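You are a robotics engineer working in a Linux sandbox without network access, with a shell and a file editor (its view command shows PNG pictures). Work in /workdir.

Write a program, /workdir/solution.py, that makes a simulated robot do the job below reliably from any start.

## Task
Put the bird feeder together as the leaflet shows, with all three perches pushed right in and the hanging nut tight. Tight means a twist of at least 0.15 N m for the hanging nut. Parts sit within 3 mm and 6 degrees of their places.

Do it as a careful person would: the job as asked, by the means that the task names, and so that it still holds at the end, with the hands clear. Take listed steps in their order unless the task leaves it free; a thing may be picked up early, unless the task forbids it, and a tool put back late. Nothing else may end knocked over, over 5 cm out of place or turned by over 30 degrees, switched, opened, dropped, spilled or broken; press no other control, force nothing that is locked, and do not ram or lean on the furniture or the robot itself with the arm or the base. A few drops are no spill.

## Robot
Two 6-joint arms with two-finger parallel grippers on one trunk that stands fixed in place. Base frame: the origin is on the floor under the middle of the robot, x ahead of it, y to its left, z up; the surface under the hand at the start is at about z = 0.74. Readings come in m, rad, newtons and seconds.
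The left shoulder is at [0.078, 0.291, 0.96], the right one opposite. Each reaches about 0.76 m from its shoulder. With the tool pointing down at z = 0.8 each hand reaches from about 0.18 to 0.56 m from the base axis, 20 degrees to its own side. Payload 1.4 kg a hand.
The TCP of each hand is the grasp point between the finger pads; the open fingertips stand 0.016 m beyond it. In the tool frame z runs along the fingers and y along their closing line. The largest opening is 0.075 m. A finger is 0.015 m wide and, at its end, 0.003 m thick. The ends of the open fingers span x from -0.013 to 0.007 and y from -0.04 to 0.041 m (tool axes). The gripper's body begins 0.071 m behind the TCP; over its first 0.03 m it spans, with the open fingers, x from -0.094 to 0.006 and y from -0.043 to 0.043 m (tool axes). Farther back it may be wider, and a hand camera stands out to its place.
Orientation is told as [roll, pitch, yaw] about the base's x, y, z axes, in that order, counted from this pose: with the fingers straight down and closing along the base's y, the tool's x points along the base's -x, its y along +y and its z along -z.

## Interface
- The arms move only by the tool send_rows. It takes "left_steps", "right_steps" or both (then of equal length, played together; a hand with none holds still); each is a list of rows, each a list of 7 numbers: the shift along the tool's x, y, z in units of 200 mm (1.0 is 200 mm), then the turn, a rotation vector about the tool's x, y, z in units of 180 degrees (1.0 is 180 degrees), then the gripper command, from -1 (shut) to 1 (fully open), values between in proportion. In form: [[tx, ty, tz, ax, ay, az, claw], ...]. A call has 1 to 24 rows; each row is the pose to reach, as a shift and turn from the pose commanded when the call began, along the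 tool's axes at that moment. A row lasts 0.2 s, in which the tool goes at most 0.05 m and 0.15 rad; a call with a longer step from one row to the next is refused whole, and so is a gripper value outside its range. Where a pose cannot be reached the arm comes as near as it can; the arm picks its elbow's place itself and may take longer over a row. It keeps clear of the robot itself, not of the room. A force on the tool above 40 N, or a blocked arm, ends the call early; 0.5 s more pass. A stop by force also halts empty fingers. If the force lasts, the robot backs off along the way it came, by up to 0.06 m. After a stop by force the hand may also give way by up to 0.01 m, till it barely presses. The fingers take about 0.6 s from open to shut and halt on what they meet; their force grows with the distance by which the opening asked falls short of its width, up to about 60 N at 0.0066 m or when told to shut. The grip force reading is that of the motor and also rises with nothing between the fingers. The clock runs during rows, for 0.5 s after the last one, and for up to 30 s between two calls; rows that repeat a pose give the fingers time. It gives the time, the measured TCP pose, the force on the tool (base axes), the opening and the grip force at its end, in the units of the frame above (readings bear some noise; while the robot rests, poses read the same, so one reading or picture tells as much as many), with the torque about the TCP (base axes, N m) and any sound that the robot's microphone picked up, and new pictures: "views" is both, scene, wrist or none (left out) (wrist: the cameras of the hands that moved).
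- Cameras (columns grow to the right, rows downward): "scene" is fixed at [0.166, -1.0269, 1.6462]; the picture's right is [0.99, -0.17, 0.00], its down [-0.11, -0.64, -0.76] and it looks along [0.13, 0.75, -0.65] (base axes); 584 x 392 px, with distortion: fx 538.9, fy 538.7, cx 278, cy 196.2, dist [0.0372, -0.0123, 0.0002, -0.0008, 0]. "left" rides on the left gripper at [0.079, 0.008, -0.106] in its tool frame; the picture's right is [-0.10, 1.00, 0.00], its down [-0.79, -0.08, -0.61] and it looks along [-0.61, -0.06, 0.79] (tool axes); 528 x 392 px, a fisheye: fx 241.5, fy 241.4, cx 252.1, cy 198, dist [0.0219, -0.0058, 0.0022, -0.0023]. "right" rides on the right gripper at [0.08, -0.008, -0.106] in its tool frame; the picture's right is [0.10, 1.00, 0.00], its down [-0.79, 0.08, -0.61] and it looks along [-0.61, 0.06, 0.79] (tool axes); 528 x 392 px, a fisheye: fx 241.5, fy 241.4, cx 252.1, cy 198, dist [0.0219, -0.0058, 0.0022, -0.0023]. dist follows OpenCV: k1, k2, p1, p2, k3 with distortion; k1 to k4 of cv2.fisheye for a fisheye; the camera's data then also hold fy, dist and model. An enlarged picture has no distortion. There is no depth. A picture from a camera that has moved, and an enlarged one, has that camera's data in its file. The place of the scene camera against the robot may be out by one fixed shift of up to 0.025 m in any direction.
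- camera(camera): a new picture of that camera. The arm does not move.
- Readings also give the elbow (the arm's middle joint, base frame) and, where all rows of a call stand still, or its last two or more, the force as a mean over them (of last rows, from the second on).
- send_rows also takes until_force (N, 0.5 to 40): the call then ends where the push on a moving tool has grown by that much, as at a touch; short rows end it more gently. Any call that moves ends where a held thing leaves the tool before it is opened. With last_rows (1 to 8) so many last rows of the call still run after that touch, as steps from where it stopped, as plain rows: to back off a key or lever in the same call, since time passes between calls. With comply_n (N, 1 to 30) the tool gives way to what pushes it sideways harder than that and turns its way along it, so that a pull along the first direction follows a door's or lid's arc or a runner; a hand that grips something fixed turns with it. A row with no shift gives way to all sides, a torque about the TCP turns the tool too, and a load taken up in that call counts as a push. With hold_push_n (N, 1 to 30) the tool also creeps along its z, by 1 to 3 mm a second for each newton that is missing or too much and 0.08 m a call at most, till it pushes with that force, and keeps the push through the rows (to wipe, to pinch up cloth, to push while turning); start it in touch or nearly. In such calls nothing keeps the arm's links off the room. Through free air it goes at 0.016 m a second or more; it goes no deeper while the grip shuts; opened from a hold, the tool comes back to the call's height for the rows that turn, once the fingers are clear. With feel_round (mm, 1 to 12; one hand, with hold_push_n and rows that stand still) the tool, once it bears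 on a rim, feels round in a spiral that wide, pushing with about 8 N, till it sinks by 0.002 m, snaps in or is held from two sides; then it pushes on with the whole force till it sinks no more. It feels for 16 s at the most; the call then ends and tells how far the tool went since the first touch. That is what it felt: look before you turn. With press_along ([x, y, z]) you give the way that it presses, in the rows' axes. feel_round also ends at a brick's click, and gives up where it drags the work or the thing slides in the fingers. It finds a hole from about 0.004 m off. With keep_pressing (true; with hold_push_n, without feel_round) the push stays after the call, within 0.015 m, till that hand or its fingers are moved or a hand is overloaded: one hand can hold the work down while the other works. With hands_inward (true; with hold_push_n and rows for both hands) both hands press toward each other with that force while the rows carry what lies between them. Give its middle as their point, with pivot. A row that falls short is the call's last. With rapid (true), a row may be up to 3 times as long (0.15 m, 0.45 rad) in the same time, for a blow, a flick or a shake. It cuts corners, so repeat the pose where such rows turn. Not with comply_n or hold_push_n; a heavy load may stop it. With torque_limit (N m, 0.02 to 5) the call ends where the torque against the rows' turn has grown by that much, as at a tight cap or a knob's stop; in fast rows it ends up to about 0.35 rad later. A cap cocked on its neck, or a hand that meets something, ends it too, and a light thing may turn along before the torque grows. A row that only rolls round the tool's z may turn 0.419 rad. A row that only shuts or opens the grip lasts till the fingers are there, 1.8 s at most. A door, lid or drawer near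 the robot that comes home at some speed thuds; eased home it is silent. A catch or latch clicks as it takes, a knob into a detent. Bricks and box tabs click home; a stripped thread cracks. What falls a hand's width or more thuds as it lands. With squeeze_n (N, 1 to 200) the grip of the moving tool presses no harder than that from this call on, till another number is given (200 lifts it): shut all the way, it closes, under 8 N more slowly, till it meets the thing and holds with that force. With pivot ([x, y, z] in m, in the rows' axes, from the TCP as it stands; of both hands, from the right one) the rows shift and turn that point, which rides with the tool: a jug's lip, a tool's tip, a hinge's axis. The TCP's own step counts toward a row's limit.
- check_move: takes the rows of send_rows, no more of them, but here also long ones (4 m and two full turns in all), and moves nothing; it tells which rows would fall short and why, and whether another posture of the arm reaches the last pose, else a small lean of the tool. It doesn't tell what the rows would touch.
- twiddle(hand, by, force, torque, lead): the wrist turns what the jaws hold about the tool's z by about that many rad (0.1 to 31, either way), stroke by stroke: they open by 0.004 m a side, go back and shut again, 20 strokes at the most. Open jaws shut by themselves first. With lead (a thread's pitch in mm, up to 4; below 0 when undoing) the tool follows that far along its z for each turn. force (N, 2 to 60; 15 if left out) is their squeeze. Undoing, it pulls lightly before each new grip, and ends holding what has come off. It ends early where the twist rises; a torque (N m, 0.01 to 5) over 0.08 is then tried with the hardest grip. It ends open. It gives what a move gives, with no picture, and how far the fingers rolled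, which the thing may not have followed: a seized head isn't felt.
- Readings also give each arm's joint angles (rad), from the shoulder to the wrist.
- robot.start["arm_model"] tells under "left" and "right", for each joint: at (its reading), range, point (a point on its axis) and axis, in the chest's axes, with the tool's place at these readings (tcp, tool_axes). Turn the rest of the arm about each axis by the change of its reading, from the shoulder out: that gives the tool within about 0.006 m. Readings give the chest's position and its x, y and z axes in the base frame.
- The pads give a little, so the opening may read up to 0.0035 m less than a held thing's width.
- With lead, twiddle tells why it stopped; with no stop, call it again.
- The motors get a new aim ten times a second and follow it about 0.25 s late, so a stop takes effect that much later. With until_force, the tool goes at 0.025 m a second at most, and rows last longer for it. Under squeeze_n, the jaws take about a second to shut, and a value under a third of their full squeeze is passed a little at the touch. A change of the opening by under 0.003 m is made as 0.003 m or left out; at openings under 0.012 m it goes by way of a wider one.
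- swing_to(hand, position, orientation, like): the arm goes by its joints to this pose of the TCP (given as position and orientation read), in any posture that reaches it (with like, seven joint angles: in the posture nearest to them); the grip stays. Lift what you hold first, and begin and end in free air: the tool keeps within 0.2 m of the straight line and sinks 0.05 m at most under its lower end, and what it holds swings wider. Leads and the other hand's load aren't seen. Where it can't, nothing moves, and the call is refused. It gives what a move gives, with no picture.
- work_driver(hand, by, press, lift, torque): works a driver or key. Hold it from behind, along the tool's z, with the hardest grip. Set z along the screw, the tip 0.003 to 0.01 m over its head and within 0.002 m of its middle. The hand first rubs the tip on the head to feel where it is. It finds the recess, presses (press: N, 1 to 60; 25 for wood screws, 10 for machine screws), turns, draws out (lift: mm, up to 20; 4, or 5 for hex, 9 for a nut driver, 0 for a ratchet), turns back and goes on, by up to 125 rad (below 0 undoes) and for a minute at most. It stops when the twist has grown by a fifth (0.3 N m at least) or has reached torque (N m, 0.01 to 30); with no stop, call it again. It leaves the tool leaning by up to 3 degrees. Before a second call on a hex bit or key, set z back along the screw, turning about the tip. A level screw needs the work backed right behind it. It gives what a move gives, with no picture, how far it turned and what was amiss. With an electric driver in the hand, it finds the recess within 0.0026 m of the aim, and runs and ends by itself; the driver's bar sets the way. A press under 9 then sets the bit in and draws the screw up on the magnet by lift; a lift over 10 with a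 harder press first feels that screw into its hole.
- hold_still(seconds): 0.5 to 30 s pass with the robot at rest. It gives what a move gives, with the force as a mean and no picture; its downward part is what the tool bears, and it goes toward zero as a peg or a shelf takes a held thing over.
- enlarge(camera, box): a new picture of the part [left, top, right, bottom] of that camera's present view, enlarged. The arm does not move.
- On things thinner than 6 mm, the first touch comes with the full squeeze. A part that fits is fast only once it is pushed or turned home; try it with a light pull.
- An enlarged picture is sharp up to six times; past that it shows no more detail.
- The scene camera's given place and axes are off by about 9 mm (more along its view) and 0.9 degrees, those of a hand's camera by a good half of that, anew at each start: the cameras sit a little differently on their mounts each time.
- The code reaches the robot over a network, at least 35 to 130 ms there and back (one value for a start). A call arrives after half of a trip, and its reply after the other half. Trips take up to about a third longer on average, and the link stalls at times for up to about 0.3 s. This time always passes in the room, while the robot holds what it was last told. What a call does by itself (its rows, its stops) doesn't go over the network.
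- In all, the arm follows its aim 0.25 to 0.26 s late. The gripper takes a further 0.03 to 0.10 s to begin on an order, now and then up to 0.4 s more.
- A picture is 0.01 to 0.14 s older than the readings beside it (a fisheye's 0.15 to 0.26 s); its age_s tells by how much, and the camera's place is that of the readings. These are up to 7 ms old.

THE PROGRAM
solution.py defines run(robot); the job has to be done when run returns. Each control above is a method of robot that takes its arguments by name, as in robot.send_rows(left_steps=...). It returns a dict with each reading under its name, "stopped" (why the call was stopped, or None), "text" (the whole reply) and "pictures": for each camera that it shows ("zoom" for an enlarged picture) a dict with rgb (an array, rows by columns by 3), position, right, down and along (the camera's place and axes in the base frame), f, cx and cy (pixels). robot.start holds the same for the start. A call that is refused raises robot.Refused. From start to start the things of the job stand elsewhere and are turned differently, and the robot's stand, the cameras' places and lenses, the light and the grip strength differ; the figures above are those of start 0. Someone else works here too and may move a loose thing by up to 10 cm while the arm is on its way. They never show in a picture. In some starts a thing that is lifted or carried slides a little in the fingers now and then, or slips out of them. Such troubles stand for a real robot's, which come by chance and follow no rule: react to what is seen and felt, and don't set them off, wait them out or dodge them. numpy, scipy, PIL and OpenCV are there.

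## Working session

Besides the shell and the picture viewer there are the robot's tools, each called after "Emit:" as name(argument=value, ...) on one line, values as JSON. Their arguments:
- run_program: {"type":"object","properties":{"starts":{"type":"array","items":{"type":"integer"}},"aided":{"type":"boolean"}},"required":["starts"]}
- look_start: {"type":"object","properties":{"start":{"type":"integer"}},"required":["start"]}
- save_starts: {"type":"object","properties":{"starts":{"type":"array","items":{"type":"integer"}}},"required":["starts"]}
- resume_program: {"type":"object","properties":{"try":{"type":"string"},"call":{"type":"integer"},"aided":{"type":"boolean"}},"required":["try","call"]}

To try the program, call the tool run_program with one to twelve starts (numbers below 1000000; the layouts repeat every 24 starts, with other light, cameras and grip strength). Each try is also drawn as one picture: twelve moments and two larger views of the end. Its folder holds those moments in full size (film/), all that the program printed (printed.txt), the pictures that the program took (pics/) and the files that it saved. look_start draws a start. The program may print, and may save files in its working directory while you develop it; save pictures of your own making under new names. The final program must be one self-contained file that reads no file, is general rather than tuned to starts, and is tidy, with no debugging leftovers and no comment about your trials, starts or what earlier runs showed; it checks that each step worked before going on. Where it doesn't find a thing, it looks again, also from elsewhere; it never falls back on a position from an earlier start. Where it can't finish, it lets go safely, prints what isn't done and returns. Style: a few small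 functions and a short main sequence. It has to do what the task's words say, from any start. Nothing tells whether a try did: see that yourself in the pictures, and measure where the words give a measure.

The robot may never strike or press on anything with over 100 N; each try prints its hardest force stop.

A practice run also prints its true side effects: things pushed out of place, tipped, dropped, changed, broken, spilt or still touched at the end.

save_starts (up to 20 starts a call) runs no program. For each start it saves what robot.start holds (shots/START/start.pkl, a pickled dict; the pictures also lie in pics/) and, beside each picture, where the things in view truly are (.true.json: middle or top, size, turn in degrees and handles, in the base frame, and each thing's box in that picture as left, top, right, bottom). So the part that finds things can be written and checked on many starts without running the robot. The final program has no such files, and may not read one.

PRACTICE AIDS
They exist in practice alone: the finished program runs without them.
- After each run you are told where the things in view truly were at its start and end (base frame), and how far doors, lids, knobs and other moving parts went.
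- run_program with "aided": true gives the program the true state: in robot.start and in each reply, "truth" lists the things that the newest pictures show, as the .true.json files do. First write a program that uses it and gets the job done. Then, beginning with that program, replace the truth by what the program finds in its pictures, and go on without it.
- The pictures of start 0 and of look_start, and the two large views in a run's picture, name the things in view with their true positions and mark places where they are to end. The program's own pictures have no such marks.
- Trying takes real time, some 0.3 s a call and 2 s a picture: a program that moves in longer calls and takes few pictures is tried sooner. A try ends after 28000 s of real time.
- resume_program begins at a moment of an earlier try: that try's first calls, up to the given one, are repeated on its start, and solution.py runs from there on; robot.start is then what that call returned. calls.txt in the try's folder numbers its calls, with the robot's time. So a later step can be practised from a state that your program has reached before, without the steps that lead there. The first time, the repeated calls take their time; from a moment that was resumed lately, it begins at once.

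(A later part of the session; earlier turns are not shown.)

```bash
cd /workdir && cat sum.sh; cat dev/wrapper.py; grep -n -i "tube" runs/095_start156/log.txt | head -60
```

```text
#!/bin/bash
# sum.sh RUNPREFIX : the steps and troubles of a run
for p in "$@"; do for d in /workdir/runs/$p*; do echo "== $(basename $d)"; grep -E '!!|at \[|perch out|> plan|set_down|sweep \[.[a-z]|REFUSED|reply|END|Error|check_not|force|sink failed' $d/log.txt | grep -v "None \['stops so far" | awk '{$2=""; k=$3 $4 $5 $6 $7; if(k!=p || $3!="reply")print; p=k}' | cut -c1-${W:-150} | head -${N:-45}; grep truth $d/log.txt | tail -1 | cut -c1-330; done; done
import sys; sys.path.insert(0,'/workdir/dev')
import full
def run(robot): full.main(robot)
24:  58  127.3 > sweep ['roof', 'collar', 'cone', 'tube', 'perch', 'perch', 'perch', 'nut']
31:  62  127.3 > try_place left tube [ 0.2  -0.01]
32:  62  127.3 > try_place left tube [0.2  0.03]
33:  63  127.3 see L tube ok agree 0.86 chi 21.9 size 61 vs 0.78 [  9.9 -12.9   1.7  13.6   0.    0. ] 3.4s
34:  63  127.3 > examine tube
35:  64  138.8 > try_place left tube [0.21 0.01]
36:  65  138.8 see L tube ok agree 0.88 chi 4.1 size 80 vs 0.53 [ 1.1  8.1  3.6 13.3  0.  -0. ] 6.7s
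37:  67  144.2 see L tube ok agree 0.92 chi 0.3 size 80 [ 0.2 -0.6  0.7 -0.1  0.  -0.2] 1.0s
82: 102  198.8 tube True [213.6   7.2 792.8] z axis [0.   0.01 1.  ] yaw 89.8
93: 108  203.4 see L tube ok agree 0.82 chi 6.8 size 58 [-1.1  3.7 -1.1  0.4  0.   0.1] 0.3s
149: 184  323.5 see L tube ok agree 0.87 chi 1.1 size 59 [-0.2  1.   0.4  0.1 -0.   0.1] 0.2s
183: 231  390.8 see L tube ok agree 0.85 chi 0.4 size 59 [-0.1  0.6  0.5  0.1 -0.  -0. ] 0.2s
231: 285  470.0 see L tube ok agree 0.84 chi 0.7 size 60 [ 0.6  0.5  0.3  0.1 -0.   0.7] 0.2s
282: 352  589.9 see L tube ok agree 0.85 chi 1.5 size 58 [-1.5  1.6 -0.4  0.2  0.1 -0.2] 0.2s
338: 423  709.1 see L tube ok agree 0.85 chi 0.3 size 59 [ 0.1  0.5  0.   0.1 -0.1 -0.3] 0.2s
341: 424  709.1 > make_room tube
342: 424  709.1 > plan tube left 0.88 0s
343: 424  709.1 > grasp left tube
344: 428  719.4 see L tube ok agree 0.89 chi 3.9 size 80 [-1.9 -0.3  0.8 -0.2  0.3 -0.1] 0.6s
345: 430  721.4 see L tube ok agree 0.88 chi 3.0 size 80 [-0.6  0.4 -0.9  0.1  0.2  0.7] 0.5s
347: 434  728.5 see L tube ok agree 0.90 chi 3.7 size 80 [-0.1 -0.2  3.9 -0.3  0.  -0. ] 0.4s
351: 442  743.0 see L tube ok agree 0.86 chi 1.4 size 80 [-0.3  1.9  0.2  0.3  0.1  0. ] 0.5s
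353: 445  748.1 see L tube ok agree 0.84 chi 16.0 size 80 [-1.   6.5  1.   5.1  0.7 -0.2] 0.6s
359: 453  759.0 see R tube NO agree 0.32 chi 0.4 size 80 [-0.1  0.   0.3  0.  -0.  -0. ] 0.7s
360: 454  759.0 see R tube ok agree 0.77 chi 1.3 size 80 [-0.3 -1.7 -7.3 -2.3  0.1 -0.7] 0.5s
399: 498  813.4 see L tube ok agree 0.86 chi 1.3 size 80 [-0.7  0.1 -0.3  0.  -0.2  0. ] 0.3s
400: 498  813.4    seat tube [ 0.6  0.2 -0.3]
401: 499  813.4    truth [('dish', 0.0, 0, 0), ('cone', 1.0, 13, 0), ('coll', 9.2, 13, 0), ('perc', 67.4, 25, 94), ('perc', 67.7, 25, 94), ('perc', 68.1, 25, 94), ('tube', 1.0, 63, 0)]
436: 548  882.3    truth [('dish', 0.0, 0, 0), ('cone', 1.0, 13, 0), ('coll', 9.2, 13, 0), ('perc', 67.4, 25, 94), ('perc', 67.7, 25, 94), ('perc', 68.1, 25, 94), ('tube', 1.0, 63, 0), ('roof', 1.0, 139, 0)]
472: 601  967.7    truth [('dish', 0.0, 0, 0), ('cone', 1.0, 13, 0), ('coll', 9.2, 13, 0), ('perc', 67.4, 25, 94), ('perc', 67.4, 25, 94), ('perc', 68.1, 25, 94), ('tube', 0.0, 63, 0), ('roof', 0.0, 139, 0), ('nut', 0.0, 178, 0)]
542: 751 1288.4    truth [('dish', 0.0, 0, 0), ('cone', 1.0, 13, 0), ('coll', 9.2, 13, 0), ('perc', 67.4, 25, 94), ('perc', 68.3, 25, 94), ('perc', 68.1, 25, 94), ('tube', 1.0, 63, 0), ('roof', 0.0, 139, 0), ('nut', 0.0, 172, 0)]
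554: 767 1311.5    truth [('dish', 0.0, 0, 0), ('cone', 1.0, 13, 0), ('coll', 9.2, 13, 0), ('perc', 65.9, 25, 94), ('perc', 68.3, 25, 94), ('perc', 68.1, 25, 94), ('tube', 1.0, 63, 0), ('roof', 0.0, 139, 0), ('nut', 0.0, 172, 0)]
566: 783 1336.0    truth [('dish', 0.0, 0, 0), ('cone', 1.0, 13, 0), ('coll', 9.2, 13, 0), ('perc', 66.6, 25, 94), ('perc', 68.3, 25, 94), ('perc', 67.1, 25, 94), ('tube', 1.0, 63, 0), ('roof', 0.0, 139, 0), ('nut', 0.0, 172, 0)]
579: 801 1361.0    truth [('dish', 0.0, 0, 0), ('cone', 1.0, 13, 0), ('coll', 9.2, 13, 0), ('perc', 65.9, 25, 94), ('perc', 67.4, 26, 93), ('perc', 67.1, 25, 94), ('tube', 1.0, 63, 0), ('roof', 0.0, 139, 0), ('nut', 0.0, 172, 0)]
580: 803 1365.9    truth [('dish', 0.0, 0, 0), ('cone', 1.0, 13, 0), ('coll', 9.2, 13, 0), ('perc', 65.9, 25, 94), ('perc', 67.4, 26, 93), ('perc', 67.1, 25, 94), ('tube', 1.0, 63, 0), ('roof', 0.0, 139, 0), ('nut', 0.0, 172, 0)]
```

```bash
cd /workdir && sed -n 341,402p runs/095_start156/log.txt | cut -c1-170; echo; grep -n "plan tube" runs/095_start161/log.txt
```

```text
 424  709.1 > make_room tube
 424  709.1 > plan tube left 0.88 0s
 424  709.1 > grasp left tube
 428  719.4 see L tube ok agree 0.89 chi 3.9 size 80 [-1.9 -0.3  0.8 -0.2  0.3 -0.1] 0.6s
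 430  721.4 see L tube ok agree 0.88 chi 3.0 size 80 [-0.6  0.4 -0.9  0.1  0.2  0.7] 0.5s
 432  726.6    grip l 0.0542 [0.0, 0.7, 0.4]
 434  728.5 see L tube ok agree 0.90 chi 3.7 size 80 [-0.1 -0.2  3.9 -0.3  0.  -0. ] 0.4s
 437  736.1 see L collar ok agree 0.79 chi 15.1 size 175 [ 1.2  3.2 -1.6  0.3  0.2  0.9] 1.2s
 438  736.1 see L dish ok agree 0.80 chi 7.9 size 200 [-0.9  0.5  0.5 -0.   0.2 -0. ] 0.5s
 439  736.1 see L rod ok agree 0.76 chi 0.1 size 124 [-0.   0.  -0.1 -0.  -0.  -0. ] 0.3s
 442  743.0 see L tube ok agree 0.86 chi 1.4 size 80 [-0.3  1.9  0.2  0.3  0.1  0. ] 0.5s
 443  746.4 > enter 
 445  748.1 see L tube ok agree 0.84 chi 16.0 size 80 [-1.   6.5  1.   5.1  0.7 -0.2] 0.6s
 446  748.1 see L collar ok agree 0.79 chi 10.4 size 178 [ 0.2  2.  -1.9  0.3  0.2  0.5] 1.3s
 447  748.1 see L dish ok agree 0.82 chi 4.8 size 200 [-0.5  0.1 -0.  -0.   0.1 -0. ] 0.5s
 448  752.6 > watch_across 
 451  759.0 see R collar ok agree 0.89 chi 2.5 size 133 [-1.6  2.3 -0.8  0.3  0.5  0.4] 1.1s
 452  759.0 see R dish ok agree 0.68 chi 1.3 size 100 [-0.1  0.4 -0.2 -0.  -0.1  0.1] 0.7s
 453  759.0 see R tube NO agree 0.32 chi 0.4 size 80 [-0.1  0.   0.3  0.  -0.  -0. ] 0.7s
 454  759.0 see R tube ok agree 0.77 chi 1.3 size 80 [-0.3 -1.7 -7.3 -2.3  0.1 -0.7] 0.5s
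 457  764.7    sink from [-0.3 -0.5 76.5 -0.  -0.1  0.7] doubt 3.18
 458  765.7    sink want 70.5 [ 0.5  0.6 69.9 -0.  -0.   0. ] [-1.2, -0.5, 0.3]
 459  766.7    sink want 64.5 [ 0.1 -0.2 67.2  0.1 -0.   0.1] [0.1, 0.3, 5.2]
 460  767.8    sink want 61.5 [-0.   1.5 66.8  0.1  0.1 -0.2] [-1.3, 0.3, 5.4]
 460  767.8    sink failed
 460  767.8    wiggle
 462  775.7    sink from [ 0.5  1.6 67.6 -0.  -0.1 -0. ] doubt 3.21
 463  776.7    sink want 61.5 [-0.6  0.1 66.8  0.1  0.3 -0.1] [-0.8, 0.2, 4.4]
 463  776.7    sink failed
 463  776.7    probe
 465  778.8    sink from [-0.7  2.  75.8  0.4  0.4 -0.2] doubt 3.22
 466  779.8    sink want 69.8 [ 0.4  2.6 71.1  0.3  0.1  0.1] [0.5, 0.8, 0.1]
 467  780.8    sink want 63.8 [-0.4  2.7 66.5  0.3  0.  -0. ] [-0.1, 0.6, 3.6]
 468  782.0    sink want 61.5 [-0.4  3.  66.1  0.2 -0.1  0.1] [-2.4, 1.7, 3.7]
 468  782.0    sink failed
 472  786.1    sink from [-1.9  1.6 76.5 -0.4  0.4 -0.7] doubt 3.25
 473  787.1    sink want 70.5 [-0.4  0.2 71.7  0.2 -0.3  0.2] [-1.4, 0.6, 0.3]
 474  788.2    sink want 64.5 [-0.7  0.8 66.3  0.1 -0.5 -0.1] [-0.7, 0.9, 3.8]
 475  789.2    sink want 61.5 [-0.9  1.9 66.1  0.2 -0.5 -0. ] [-1.0, 1.8, 5.7]
 475  789.2    sink failed
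 479  793.5    sink from [ 1.   2.1 75.6 -0.1  0.2 -0. ] doubt 3.26
 480  794.5    sink want 69.6 [-0.1  2.9 70.4  0.2  0.2  0. ] [-0.7, 0.3, 0.3]
 481  795.5    sink want 63.6 [ 0.6  2.4 65.8  0.  -0.  -0.2] [0.7, 0.8, 5.3]
 482  796.6    sink want 61.5 [ 0.4  2.7 65.7  0.2 -0.1  0. ] [-0.6, 0.6, 5.2]
 483  797.6    sink want 60.5 [-0.1  2.7 65.7  0.1  0.  -0.2] [0.3, 0.9, 6.7]
 483  797.6    sink failed
 486  800.7    sink from [-1.  -1.6 75.2  0.3 -0.3  0.1] doubt 3.27
 487  801.8    sink want 69.2 [-1.8  0.7 74.6  0.3 -0.2 -0.2] [1.3, 1.9, 5.8]
 487  801.8    sink failed
 490  804.9    sink from [ 2.8 -0.9 75.8  0.4 -0.9  0.4] doubt 3.27
 491  806.5    sink want 69.8 [ 1.2  1.3 72.1  0.2  0.5 -0.4] [2.0, -0.1, 0.1]
 492  807.5    sink want 63.8 [ 1.5 -0.8 65.8  0.3  0.3  0.2] [-0.3, -0.4, 5.7]
 493  808.6    sink want 61.5 [ 1.5  1.1 65.4  0.3  0.4  0. ] [-0.5, 0.5, 4.3]
 494  809.6    sink want 60.5 [ 1.4  1.1 65.2  0.3  0.4  0. ] [0.0, 0.1, 4.8]
 494  809.6    probe True [ 2.7 -0.1  0. ]
 494  809.6 > let_go 
 496  813.4 > confirm 
 497  813.4 see L dish ok agree 0.76 chi 0.8 size 200 [-0.7 -0.4 -0.6 -0.   0.1 -0.1] 0.8s
 498  813.4 see L tube ok agree 0.86 chi 1.3 size 80 [-0.7  0.1 -0.3  0.  -0.2  0. ] 0.3s
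 498  813.4    seat tube [ 0.6  0.2 -0.3]
 499  813.4    truth [('dish', 0.0, 0, 0), ('cone', 1.0, 13, 0), ('coll', 9.2, 13, 0), ('perc', 67.4, 25, 94), ('perc', 67.7, 25, 94), ('perc', 68.1, 25, 94), ('tube', 1.
 499  813.4 MARK s6 call 499

317: 389  650.5 > plan tube left 1.00 0s
```

```bash
cd /workdir && n=$(grep -n "plan tube" runs/095_start161/log.txt | head -1 | cut -d: -f1); sed -n "$n,+150p" runs/095_start161/log.txt | cut -c1-150
```

```text
 389  650.5 > plan tube left 1.00 0s
 389  650.5 > grasp left tube
 392  658.6 see L tube ok agree 0.87 chi 5.7 size 80 [-2.6  0.3 -0.   0.3  0.5 -0.1] 0.7s
 394  660.9 see L tube ok agree 0.88 chi 3.0 size 80 [-1.3 -0.3 -0.3  0.2  0.3 -0.1] 0.5s
 396  666.2    grip l 0.0543 [0.1, -0.1, 1.2]
 398  668.6 see L tube ok agree 0.92 chi 2.1 size 80 [ 0.1  1.4  2.2  0.7  0.4 -0. ] 0.2s
 401  676.5 see L collar NO agree 0.79 chi 27.6 size 183 [-0.2  2.1  1.3 -0.2  0.4 -1.7] 1.5s
 402  676.5 see L collar ok agree 0.85 chi 13.1 size 146 [-0.3  2.2  1.4 -0.2  0.4 -1.8] 2.4s
 403  676.5 see L dish ok agree 0.82 chi 7.4 size 200 [-1.  -0.5  0.7 -0.4  0.2 -0.1] 1.1s
 404  676.5 see L rod ok agree 0.81 chi 2.4 size 130 [ 0.3 -0.1 -0.8 -0.2  0.   0. ] 0.3s
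 407  683.3 see L tube ok agree 0.84 chi 0.1 size 80 [ 0.1  0.1  0.1 -0.  -0.1 -0. ] 0.7s
 408  686.8 > enter 
 410  688.5 see L tube ok agree 0.86 chi 0.1 size 80 [-0.1  0.1 -0.  -0.   0.1 -0. ] 0.4s
 411  688.5 see L collar ok agree 0.80 chi 13.1 size 200 [-1.6  1.4  0.8 -0.1  0.3 -1. ] 0.6s
 412  688.5 see L dish ok agree 0.74 chi 9.7 size 200 [-0.8  0.   0.4 -0.1  0.2 -0. ] 1.2s
 413  693.1 > watch_across 
 415  696.5 see R collar ok agree 0.74 chi 2.8 size 171 [-0.4  2.8  0.4  0.2  0.   0.8] 1.2s
 416  696.5 see R dish ok agree 0.62 chi 2.0 size 129 [-0.4 -0.9  0.1  0.   0.1  0.1] 0.4s
 417  696.5 see R tube NO agree 0.47 chi 1.8 size 80 [-0.  -0.  -0.5 -0.1 -0.   0. ] 0.3s
 418  696.5 see R tube ok agree 0.61 chi 2.6 size 80 [-0.2  1.3  0.5  9.6 -0.2 -0.6] 0.4s
 421  703.0    sink from [ 0.9  0.2 77.3  0.3 -0.1 -0.5] doubt 3.07
 422  704.0    sink want 71.3 [ 0.1 -0.3 68.9 -0.2  0.2  0.1] [0.6, 0.5, 0.1]
 423  705.1    sink want 65.3 [ 0.8  2.9 68.1  0.7 -0.2 -0.2] [-1.4, 1.1, 3.8]
 424  706.2    sink want 61.5 [ 3.4  4.9 67.5  1.  -0.7  0.1] [-1.8, 0.8, 4.4]
 424  706.2    sink failed
 424  706.2    wiggle
 426  714.1    sink from [ 2.   3.3 67.3  0.7 -0.3 -0.5] doubt 3.09
 427  715.2    sink want 61.5 [ 4.   5.  67.5  1.3 -0.7 -0.5] [-0.6, 0.6, 3.9]
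 427  715.2    sink failed
 427  715.2    probe
 431  720.0    sink from [ 1.7 -0.6 76.   0.2 -0.3  0.4] doubt 3.09
 432  721.1    sink want 70.0 [ 4.2  1.9 74.   0.9 -0.4 -0. ] [0.6, 0.8, 2.6]
 433  722.8    sink want 64.0 [ 3.4  3.2 67.5  1.1 -0.4 -0.1] [1.1, 0.3, 4.2]
 434  723.9    sink want 61.5 [ 4.7  2.7 67.2  1.  -0.5 -0.1] [-0.3, -0.4, 3.9]
 434  723.9    sink failed
 441  732.1    sink from [ 2.1  0.8 75.6  0.2 -0.6  0.6] doubt 3.10
 442  733.1    sink want 69.6 [ 4.   2.8 70.5  0.6 -0.1  0. ] [1.3, -0.6, 1.2]
 443  734.2    sink want 63.6 [ 3.2  4.1 67.   0.5 -0.3  0. ] [-0.4, 1.5, 2.9]
 444  735.3    sink want 61.5 [ 5.2  3.9 66.7  0.7 -0.4  0. ] [1.0, 0.6, 4.3]
 444  735.3    sink failed
 447  739.1    sink from [-0.9 -2.6 76.3 -0.1 -0.1 -0.1] doubt 3.11
 448  740.2    sink want 70.3 [-0.6  0.2 74.6  0.7 -0.2 -0. ] [-1.8, 0.9, 3.4]
 449  741.9    sink want 64.3 [ 0.4  3.9 71.7  1.5 -0.4  0. ] [-1.0, 2.3, 5.6]
 449  741.9    sink failed
 452  745.7    sink from [ 1.6  2.  73.9  0.1  0.3 -0.5] doubt 3.11
 453  746.8    sink want 67.9 [ 1.9  4.1 67.3 -0.  -0.3  0.4] [0.3, 0.2, 2.2]
 454  747.9    sink want 61.5 [ 4.1  5.2 66.6  0.7 -0.5 -0. ] [-0.8, 0.2, 5.0]
 454  747.9    sink failed
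 457  751.7    sink from [-3.3  0.7 75.2  0.3  0.3 -0.2] doubt 3.11
 458  752.8    sink want 69.2 [-0.9  4.1 72.7  0.7 -0.5  0. ] [-0.1, -0.7, 1.8]
 459  754.4    sink want 61.5 [ 1.9  7.  72.   1.7 -0.8 -0.2] [-1.0, 1.7, 6.1]
 459  754.4    sink failed
 462  758.2    sink from [-1.1  3.1 75.2  0.5 -0.5 -0.1] doubt 3.11
 463  759.4    sink want 69.2 [ 0.6  5.7 73.4  0.7 -0.6  0.2] [0.0, 1.4, 2.5]
 464  761.0    sink want 61.5 [ 3.  10.  71.9  1.6 -1.  -0. ] [-0.4, 1.2, 5.5]
 464  761.0    sink failed
 464  761.0    probe False [ 0. -0.  0.]
 468  764.9 see L tube NO agree 0.52 chi 17.4 size 80 [-2.9  8.6  0.2  1.3  3.2  4. ] 0.5s
 469  764.9 see L tube ok agree 0.56 chi 2.1 size 80 [ 0.3  1.1 -3.2 -7.6 -0.3 -0.1] 0.2s
 470  764.9 see L collar ok agree 0.82 chi 2.1 size 172 [-1.4  0.6  1.8 -0.1  0.1 -1.1] 0.4s
 471  764.9 see L dish ok agree 0.73 chi 2.3 size 200 [ 0.1 -0.8 -0.1 -0.1  0.1  0. ] 0.3s
 472  764.9 see R tube NO agree 0.35 chi 4.1 size 80 [-1.9  2.9  2.6  1.2  0.2 -1.4] 0.2s
 473  764.9 see R tube ok agree 0.59 chi 3.0 size 80 [-1.3  3.8  6.6 -1.9  6.3 -0.8] 0.2s
 474  764.9 see R collar ok agree 0.71 chi 3.8 size 192 [ 0.7 -3.5 -4.4 -1.1 -0.3  0.7] 0.5s
 475  764.9 see R dish ok agree 0.62 chi 2.4 size 130 [-0.1 -1.3  0.   0.   0.1  0. ] 0.4s
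 476  770.9 > watch_across 
 478  772.1 see R collar ok agree 0.73 chi 0.3 size 171 [-0.6  0.7  0.3 -0.1  0.   0.1] 0.5s
 479  772.1 see R dish ok agree 0.70 chi 2.5 size 131 [-0.1 -1.2  0.1  0.1  0.1  0. ] 0.3s
 480  772.1 see R tube NO agree 0.34 chi 1.1 size 80 [-0.1  0.1  0.3 -0.1 -0.5 -1.5] 0.3s
 481  772.1 see R tube NO agree 0.51 chi 2.4 size 80 [-3.7  2.8 -2.8  6.6 -0.2 -0.6] 0.2s
 484  779.0    sink from [ 2.9  3.1 78.4  0.6 -0.5 -0.2] doubt 1.75
 485  780.0    sink want 72.4 [ 1.3  3.7 76.6  0.8 -0.6 -0.1] [0.4, -0.1, 1.3]
 486  782.2    sink want 66.4 [ 2.6  2.8 71.4  0.9 -0.3 -0.4] [-0.6, 1.1, 5.8]
 486  782.2    sink failed
 486  782.2    wiggle
 488  790.1    sink from [-0.1 -0.3 70.5 -0.2 -0.2 -0.3] doubt 1.80
 489  791.1    sink want 64.5 [ 1.7  2.4 71.1  0.9 -0.5  0.3] [-0.2, 2.1, 6.3]
 489  791.1    sink failed
 489  791.1    probe
 492  794.9    sink from [ 2.  -0.5 77.  -0.3 -0.6  0.3] doubt 1.85
 493  796.0    sink want 71.0 [ 1.2 -0.3 72.7  0.3 -0.  -0.2] [0.9, -0.6, 0.1]
 494  797.1    sink want 65.0 [ 1.9 -0.  71.   0.6 -0.3  0.3] [0.0, 2.4, 7.4]
 494  797.1    sink failed
 497  800.3    sink from [ 2.  -0.6 76.2  0.4 -0.2 -0.3] doubt 1.89
 498  801.3    sink want 70.2 [ 1.3 -0.3 71.9  0.1  0.2  0.4] [-0.3, 0.6, 1.1]
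 499  802.4    sink want 64.2 [ 3.3  0.5 71.1  0.5 -0.1 -0. ] [-0.7, 1.3, 7.2]
 499  802.4    sink failed
 503  806.6    sink from [-0.8 -0.5 77.5 -0.1  0.4  0.4] doubt 1.92
 504  807.7    sink want 71.5 [-0.4 -0.5 73.   0.5  0.1 -0. ] [0.9, -3.0, 1.5]
 505  808.7    sink want 65.5 [ 0.3 -0.4 70.7  0.4 -0.6  0.2] [-0.3, 0.6, 4.5]
 505  808.7    sink failed
 509  813.0    sink from [-0.6 -0.4 73.4  0.  -0.  -0.4] doubt 1.94
 510  814.1    sink want 67.4 [ 1.7  2.  71.4  0.2 -0.1  0. ] [-0.7, 4.0, 4.5]
 511  815.7    sink want 61.5 [ 2.4  2.3 70.7  0.3 -0.4  0.2] [-1.5, 4.2, 8.9]
 511  815.7    sink failed
 514  819.0    sink from [-0.3  1.2 78.   0.2  0.4 -0.4] doubt 1.95
 515  820.0    sink want 72.0 [-0.5  0.4 73.1  0.3 -0.2 -0.2] [0.0, -1.3, 1.6]
 516  821.1    sink want 66.0 [-0.6  1.6 70.7  0.8 -0.3 -0.3] [-1.7, 2.0, 6.0]
 516  821.1    sink failed
 519  824.9    sink from [-2.   2.  76.7  0.4 -0.1  0.2] doubt 1.97
 520  826.0    sink want 70.7 [-0.8  1.7 71.6  0.  -0.1 -0.3] [-1.6, 1.0, 1.4]
 521  827.0    sink want 64.7 [-0.2  2.9 70.6  0.3 -0.5  0.2] [-1.0, 2.5, 6.9]
 521  827.0    sink failed
 521  827.0    probe False [ 0. -0.  0.]
 523  828.2 see L tube NO agree 0.51 chi 14.9 size 80 [-1.4  2.4 -3.3  1.4  0.4 -7.3] 0.4s
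 524  828.2 see L tube NO agree 0.54 chi 2.1 size 80 [ 2.4 -0.8 -3.7  4.8 -3.2  1.1] 0.2s
 525  828.2 see L collar ok agree 0.77 chi 5.4 size 200 [-1.9  0.3  1.5 -0.1  0.2 -0.4] 0.4s
 526  828.2 see L dish ok agree 0.74 chi 2.5 size 200 [-0.1 -0.2  0.2 -0.1  0.1  0. ] 0.4s
 527  828.2 see R tube NO agree 0.33 chi 2.7 size 80 [-0.5  2.4 -1.3  0.6  0.1 -0.7] 0.2s
 528  828.2 see R tube NO agree 0.41 chi 1.5 size 80 [-1.9  4.7 -0.7  0.3 -3.  -5.1] 0.3s
 529  828.2 see R collar ok agree 0.71 chi 3.1 size 200 [ 0.7 -0.1 -0.4 -0.  -0.   0.4] 0.8s
 530  828.2 see R dish ok agree 0.63 chi 2.2 size 131 [ 0. -1.  0.  0. -0.  0.] 0.3s
 535  837.5    sink from [-0.2  1.  75.7 -0.3 -0.   0.8] doubt 2.12
 536  838.5    sink want 69.7 [ 1.   1.  71.1  0.1  0.3 -0.3] [0.2, 0.8, 3.1]
 537  839.6    sink want 63.7 [ 0.8  3.3 70.4  0.7 -0.3  0.4] [-1.7, 1.5, 7.0]
 537  839.6    sink failed
 537  839.6    wiggle
 539  847.6    sink from [ 0.3  0.  70.2  0.1 -0.1 -0. ] doubt 2.19
 540  848.7    sink want 64.2 [-0.4  2.5 70.5  0.8 -0.1  0.3] [-0.9, 2.7, 6.2]
 540  848.7    sink failed
 540  848.7    probe
 544  853.8    sink from [ 1.1  0.  78.3 -0.  -0.4  0.1] doubt 2.23
 545  854.8    sink want 72.3 [ 2.2 -0.2 74.7  0.5 -0.4  0.4] [1.7, -1.0, 0.5]
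 546  855.9    sink want 66.3 [ 3.3  1.2 70.6  0.8 -0.2 -0.3] [0.0, 1.1, 7.3]
 547  857.7    sink want 61.5 [ 3.2  1.4 70.3  0.8 -0.4  0.1] [-0.2, 2.4, 8.8]
 547  857.7    sink failed
 548  859.4    sink from [ 2.  -0.2 76.6  0.5 -0.2  0.2] doubt 2.26
 549  860.4    sink want 70.6 [ 2.3  0.7 71.8  0.2  0.2 -0.2] [-0.7, 1.7, 0.9]
 550  861.5    sink want 64.6 [ 3.2  0.7 70.7  0.2 -0.1  0.1] [-0.3, 2.1, 5.8]
 550  861.5    sink failed
 553  864.6    sink from [ 0.7 -0.5 78.7  0.1  0.4 -0.7] doubt 2.27
 554  865.7    sink want 72.7 [ 0.2  0.  75.5  0.5 -0.2  0.2] [0.7, 0.3, 1.8]
 555  866.8    sink want 66.7 [ 0.6  0.6 71.   0.6 -0.3 -0.1] [-0.1, -0.1, 4.1]
 556  868.4    sink want 61.5 [ 1.2  1.4 70.6  0.9 -0.6 -0.1] [-0.2, 2.9, 7.5]
 556  868.4    sink failed
 560  873.3    sink from [ 0.8  0.8 74.   0.1 -0.6  0.4] doubt 2.30
 561  874.3    sink want 68.0 [ 1.6  2.2 70.8  0.1 -0.3  0.1] [-2.0, 2.6, 1.4]
 562  875.4    sink want 61.5 [ 3.1  3.  70.4  0.5 -0.5  0. ] [-1.5, 2.7, 7.9]
 562  875.4    sink failed
 566  879.8    sink from [-1.3  1.5 78.1 -0.1  0.5 -0.5] doubt 2.30
 567  880.8    sink want 72.1 [-0.6  1.1 73.8  0.2 -0.4 -0.1] [-0.3, -0.8, 0.5]
 568  881.9    sink want 66.1 [-0.7  2.  70.6  0.5 -0.5 -0.1] [-1.2, 1.1, 7.3]
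 569  883.0    sink want 61.5 [-0.2  3.3 70.   1.  -0.7 -0.1] [-1.4, 1.8, 5.7]
 569  883.0    sink failed
 572  886.8    sink from [-1.9  1.6 76.3  0.1 -0.4  0.5] doubt 2.31
 573  887.8    sink want 70.3 [ 0.2  1.6 71.4  0.  -0.  -0.1] [1.2, 0.2, 2.2]
 574  888.9    sink want 64.3 [ 0.1  3.6 70.2  0.5 -0.5 -0. ] [-2.2, 3.0, 7.5]
 574  888.9    sink failed
 574  888.9    probe False [ 0. -0.  0.]
 576  889.9 see L tube NO agree 0.52 chi 8.5 size 80 [-1.4  1.6 -3.3  0.6  0.3 -3.8] 0.2s
 577  889.9 see L tube ok agree 0.79 chi 1.8 size 80 [-1.8 -0.2 -4.   3.8 -3.   2.7] 0.2s
```

```bash
cd /workdir && grep -n "doubt" dev/full.py | head; cat src/c_vision.py; grep -n "TUBE" src/a_geometry.py src/b_belief.py
```

```text
21:    d=twist_between(SAME,inv(self.base.pose@self.frame)@self.part.pose)*U; log('   sink from',d.round(1),'doubt %.2f'%(1e3*doubt_across(self.part,self.base)))
135:                log('      ERR rel',(1e3*((p.middle-b.dish.middle)-(array(t['centre'])-d['centre']))).round(1),'collar',(twist_between(SAME,b.collar.local)*U).round(1),'doubt %.2f'%(1e3*doubt_across(p,b.collar)))


# ---------------------------------------------------------------- seeing

MIX = np.float32([(1 / 3, -2.5, 1), (1 / 3, 2.5, 1), (1 / 3, 0, -2)])      # from red, green and blue to features


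class Picture:
    """A picture with its lens, and the camera's pose as the robot reads it."""

    def __init__(self, data):
        self.rgb, self.bend = data["rgb"], data["dist"] if data.get("model") == "fisheye" else None
        self.focal, self.centre = array([data["f"], data.get("fy", data["f"])]), array([data["cx"], data["cy"]]) - 0.5
        self.size = array(self.rgb.shape[1::-1])
        axes = Rotation.from_matrix(array([data["right"], data["down"], data["along"]]).T)
        self.read_pose = frame(data["position"], axes.as_rotvec())

    def pixels(self, points):
        """Where points in the camera's frame show."""
        if self.bend is None:
            return points[..., :2] / np.maximum(points[..., 2:], 1e-4) * self.focal + self.centre
        angle = np.arctan2(norm(points[..., :2]), points[..., 2])[..., None]
        return unit(points[..., :2]) * angle * np.polyval([*self.bend[::-1], 1], angle ** 2) * self.focal + self.centre

    def shows(self, points):
        pixels = self.pixels(points)
        return ((pixels > 3) & (pixels < self.size - 4)).all(-1) & (unit(points)[..., 2] > 0.45)


def sample(image, pixels):
    return cv2.remap(image, pixels.astype(np.float32), None, cv2.INTER_LINEAR, borderMode=cv2.BORDER_REPLICATE)


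def soften(rgb):
    return cv2.GaussianBlur(rgb.astype(np.float32), (0, 0), 0.8) + 12


def features(rgb):
    """Log brightness and two log colour ratios."""
    return np.log(soften(rgb)) @ MIX


class Crop:
    """The surroundings of a part in a picture, as a camera turned toward the part would see them."""

    def __init__(self, picture, kind, pose, margin):
        sight = apply(pose, kind.middle)
        self.turn = Rotation.align_vectors(Z, unit(sight))[0].as_matrix()
        reach = min(kind.radius / norm(sight), 0.9)
        native = picture.focal[0] / unit(sight)[2]
        self.focal = min(native, kind.detail / reach)
        self.size, self.half = reach * self.focal, int(min((reach + margin / norm(sight)) * self.focal, 320))
        rows, columns = np.mgrid[-self.half:self.half + 1, -self.half:self.half + 1] / self.focal
        smooth = cv2.GaussianBlur(picture.rgb.astype(np.float32), (0, 0), 0.4 * native / self.focal - 0.2)
        self.rgb = sample(smooth, picture.pixels(np.dstack([columns, rows, 1 + 0 * rows]) @ self.turn))
        self.picture, self.soft, self.features = picture, soften(self.rgb), features(self.rgb)

    def pixels(self, points):
        points = points @ self.turn.T
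        return points[..., :2] / np.maximum(points[..., 2:], 1e-4) * self.focal + self.half

    def shows(self, points):
        return self.picture.shows(points) & (abs(self.pixels(points) - self.half) < self.half - 2).all(-1)

    def rates(self, pose, points):
        """How the pixels of a part's points move with each twist of the part."""
        points = apply(pose, points)
        rates = np.stack([self.pixels(points + axis * 1e-6) - self.pixels(points) for axis in (X, Y, Z)], -1) / 1e-6
        return np.concatenate([rates, np.cross((points - pose[:3, 3])[:, None], rates)], -1)

    def slopes(self, colour, scale):
        """Per pixel of the shrunk crop: the direction of any edge, and the way in which this colour fades."""
        small = cv2.resize(self.features, None, fx=scale, fy=scale, interpolation=cv2.INTER_AREA)
        gx, gy = (cv2.Sobel(small, -1, *order, scale=1 / 8) for order in ((1, 0), (0, 1)))
        floor = 0.01 + 0.025 * norm(colour)
        power = (gx ** 2 + gy ** 2).sum(-1) + floor ** 2
        cx, cy = gx @ unit(colour), gy @ unit(colour)
        fade = np.sqrt(cx ** 2 + cy ** 2 + (2 * floor) ** 2)
        maps = [(gx ** 2 - gy ** 2).sum(-1) / power, 2 * (gx * gy).sum(-1) / power, -cx / fade, -cy / fade]
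        return cv2.GaussianBlur(np.dstack(maps).astype(np.float32), (0, 0), 0.8)


class Edges:
    """The edges of a part that a crop should show, in the part's frame. Poses are in the camera's frame."""

    def __init__(self, crop, kind, pose, blockers, spacing):
        eye = inv(pose)[:3, 3]
        step = max(norm(eye - kind.middle) / crop.focal * spacing, 0.6 * MM)
        points, tangents, outward, sharp = map(np.concatenate, zip(*[s.edges(eye, step) for s in kind.solids]))
        open_view = kind.clear | (first_hit(kind.solids, SAME, eye, points + outward * 0.12 * MM - eye) > 0.9995)
        points, tangents, sharp = points[open_view], tangents[open_view], sharp[open_view]
        sideways = unit(np.cross(points - eye, tangents))
        free = [np.isinf(first_hit(kind.solids, SAME, eye, points + s * sideways * 0.35 * MM - eye)) for s in (1, -1)]
        side = free[0].astype(int) - free[1]
        keep = (sharp & kind.colour.any() | (side != 0)) & (points[:, 2] > kind.cut)
        keep &= norm(np.cross(unit(points - eye), tangents)) > 0.15
        rays, whole = apply(pose, points), max(keep.sum(), 1)
        keep &= crop.shows(rays)
        for solids, at in blockers:
            keep &= first_hit(solids, at, np.zeros(3), rays) > 1
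        self.crop, self.enough = crop, keep.sum() > max(15, 0.12 * whole)
        self.points, self.outermost = points[keep], side[keep] != 0
        self.outline = self.outermost & kind.colour.any()
        self.tangents = tangents[keep] * np.where(side[keep] < 0, -1, 1)[:, None]

    def project(self, pose):
        """The edges' pixels, and their normals in the crop, outward on the outline."""
        pixels = self.crop.pixels(apply(pose, self.points))
        ahead = unit(self.crop.pixels(apply(pose, self.points + self.tangents * 1e-4)) - pixels)
        return pixels, ahead[:, ::-1] * [-1, 1]

    def template(self, pose):
        """The edges' pixels, and the weights with which a crop's slopes there add up to a score."""
        pixels, normals = self.project(pose)
        nx, ny = normals.T
        weights = np.c_[nx * nx - ny * ny, 2 * nx * ny, normals * self.outline[:, None]]
        return pixels, (weights / (len(pixels) + self.outline.sum() + 10)).astype(np.float32)

    def match(self, pose, reach, colour):
        """The likeliest step in the crop across each edge: its pixel, the normal, and a weight."""
        pixels, normals = self.project(pose)
        offsets = np.arange(-reach - 2, reach + 2.1, 0.5)
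        line = pixels[:, None] + normals[:, None] * offsets[:, None]
        profile = sum(sample(self.crop.soft, line + normals[:, None, ::-1] * [k, -k]) for k in (-1.5, 0, 1.5))
        profile = profile / profile.mean(1, keepdims=True) @ MIX      # a logarithm would draw edges to their dark side
        slope, offsets = (profile[:, 4:] - profile[:, :-4]) / 2, offsets[3:-3]
        fading = -slope @ unit(colour)
        tinted = np.hypot(slope[..., 0] / 2, np.where(fading > 0, fading, fading / 2)) * np.where(fading > 0, 1, 0.6)
        strength = np.where(self.outline[:, None], tinted, norm(slope))
        before, here, after = strength[:, :-2], strength[:, 1:-1], strength[:, 2:]
        score = ((here > before) & (here >= after)) * here / (here + 0.06) * np.exp(-(offsets / reach) ** 2)
        best = np.arange(len(pixels)), score.argmax(1)
        before, here, after = before[best], here[best], after[best]
        found = offsets[best[1]] + np.clip((after - before) / (4 * here - 2 * (before + after) + 1e-9), -1, 1) / 2
        faint = np.clip(0.05 * norm(colour), 0.01, 0.02)
        return pixels + normals * found[:, None], normals, (score[best] > 0) * here ** 2 / (here ** 2 + faint ** 2)


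def scan(crop, kind, poses, doubt, blockers):
    """Slides the edges of each pose over the crop; gives the index of the best, it shifted, and the doubt left."""
    rates, scale = crop.rates(poses[0], kind.middle[None])[0], min(1, 45 / crop.size)
    scatter = rates @ doubt @ rates.T + np.eye(2) * (2 / scale) ** 2
    gain = doubt @ rates.T @ inv(scatter)
    reach = int(min(3 * np.sqrt(scatter.trace()) * scale, 70))
    maps = np.pad(crop.slopes(kind.colour, scale), ((reach, reach + 1), (reach, reach + 1), (0, 0)))
    moves = np.dstack(np.meshgrid(*[np.arange(-reach, reach + 1) / scale] * 2))
    scores = np.tile(-0.004 * (moves @ inv(scatter) * moves).sum(-1), (len(poses), 1, 1))
    for pose, score in zip(poses, scores):
        for pixel, weights in zip(*Edges(crop, kind, pose, blockers, 3 / scale).template(pose)):
            u, v = ((pixel + 0.5) * scale).astype(int)
            score += maps[v:v + 2 * reach + 1, u:u + 2 * reach + 1] @ weights
    best, v, u = np.unravel_index(scores.argmax(), scores.shape)
    return best, nudge(poses[best], gain @ moves[v, u]), doubt - gain @ rates @ doubt


def sift(crop, kind, pose, doubt, blockers):
    """Tries many poses round this one, keeps to the best of them, and narrows down."""
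    dice = np.random.default_rng(0)
    for size in (40, 70, 120):
        scale = min(1, size / crop.size)
        maps, edges = crop.slopes(kind.colour, scale), Edges(crop, kind, pose, blockers, 3 / scale)
        for _ in range(3 * edges.enough):
            twists = dice.multivariate_normal(np.zeros(6), doubt, 250, check_valid="ignore", method="eigh")
            pixels = crop.pixels(apply(nudge(pose, twists), edges.points))
            scores = (sample(maps, (pixels + 0.5) * scale - 0.5) * edges.template(pose)[1]).sum((1, 2))
            elite = twists[np.argsort(-scores)[:20]]
            pose, doubt = nudge(pose, elite.mean(0)), np.cov(elite.T) + 0.2 * doubt
    return pose


def fit(crop, kind, pose, prior, doubt, blockers):
    """Pulls a pose onto the crop's edges, allowing that the outline shows a little swollen or shrunk.
    Gives the pose, the information gained, and the share of edges that agree."""
    trust, swell = block_diag(inv(doubt), 4), 0.0
    for reach in (5, 4, 3, 2):
        edges = Edges(crop, kind, pose, blockers, 5)
        if not edges.enough:
            return pose, 0 * doubt, 0.0
        found, normals, weights = edges.match(pose, reach, kind.colour)
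        for width in np.maximum(reach * array([0.4, 0.25, 0.2, 0.2]), 0.5):
            misses = ((crop.pixels(apply(pose, edges.points)) - found) * normals).sum(1) + swell * edges.outermost
            rates = np.c_[(crop.rates(pose, edges.points) * normals[..., None]).sum(1), edges.outermost]
            pull = rates.T * 0.1 * weights / (width ** 2 + misses ** 2)
            step = -solve(pull @ rates + trust, pull @ misses + trust @ np.r_[twist_between(prior, pose), swell])
            pose, swell = nudge(pose, step[:6]), swell + step[6]
    gained = pull @ rates
    gained -= np.outer(gained[6], gained[6]) / (gained[6, 6] + trust[6, 6])
    return pose, gained[:6, :6], np.average((abs(misses) < 1.2) * weights, weights=0.3 + edges.outline)


GRID = np.dstack(np.meshgrid(np.arange(0.16, 0.78, 0.0025), np.arange(-0.6, 0.6, 0.0025), indexing="ij"))


def from_above(picture, camera, height, blockers, board):
    """The colour at each place of the grid at this height, the board's grey taken off; 9 where it doesn't show."""
    points = apply(inv(camera), np.dstack([GRID, np.full(GRID.shape[:2], BOARD + height)]))
    coarse = points[1::3, 1::3]
    hidden = np.any([first_hit(*blocker, np.zeros(3), coarse.reshape(-1, 3)) < 2 for blocker in blockers], 0)
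    hidden = cv2.dilate(hidden.reshape(coarse.shape[:2]).astype(np.uint8), np.ones((2, 2)))
    shown = picture.shows(points) & (cv2.resize(hidden, GRID.shape[1::-1]) == 0)
    colour = sample(features(picture.rgb), picture.pixels(points))[..., 1:]
    for reach in (0.6, 0.3, 0.15):
        greyish = shown & (norm(colour) < reach) & (abs(GRID - board.mean(0)) < BOARD_SIZE / 2).all(-1)
        colour = colour - (np.median(colour[greyish], 0) if greyish.any() else 0)
    return np.where(shown[..., None], colour, 9)


def surroundings(colour, board):
    """For each place of the grid, the usual colour to its left and right, the way that board and table run."""
    colour = np.where(abs(GRID[..., 1:] - board[:, 1].mean()) < BOARD_SIZE[1] / 2 - 0.06, colour, 9)
    beside = np.sort([np.roll(colour, step, 1) for step in range(-90, 91, 7)], 0)
    return np.take_along_axis(beside, (beside < 9).sum(0, keepdims=True) // 2, 0)[0] * (beside[0] < 9)


def colour_spots(colour, board, kind, mottled):
    """For each place of the grid, how much it looks like this part with grey round it, or if mottled any colour."""
    ground = surroundings(colour, board) * (kind is not DISH)
    tint, change = kind.colour[1:] - ground * (0.5 if kind.clear else 1), colour - ground
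    strength = np.maximum(norm(tint), 0.5 * norm(kind.colour))
    share = (change * tint).sum(-1) / strength ** 2
    astray = (change * tint[..., ::-1] * [1, -1]).sum(-1) / strength / (0.04 + 0.08 * strength)
    alike = np.exp(-(np.log(np.maximum(share, 1e-3)) / 0.5) ** 2 / 2 - astray ** 2 / 2) * (colour[..., 0] < 9)
    grey = norm(colour) < np.minimum(0.25, 0.6 * strength)
    plain = np.where(colour[..., 0] == 9, 0.5, np.where(mottled, 1 - alike, grey))
    inner = min(kind.bulk[0][1], 0.045) / 0.0025
    outer = (kind.bulk[0][1] if kind is DISH else kind.radius) / 0.0025 + 3
    distance = np.hypot(*np.mgrid[-40:41, -40:41])
    ring = (distance > outer) & (distance < outer + 4)
    length = 2.5 if kind is PERCH else 1
    body = cv2.GaussianBlur(alike, (0, 0), 0.6 * inner * length)
    return body * length ** 0.7 * cv2.filter2D(plain, -1, ring / ring.sum()) ** (1 if kind is DISH else 2)
src/a_geometry.py:263:TUBE = Kind("tube", [Lathe([(24.4, 0), (27.3, 0), (27.3, 85), (24.4, 85)])], [(27.5, 0, 85)], (0, 0.19, -0.04),
```

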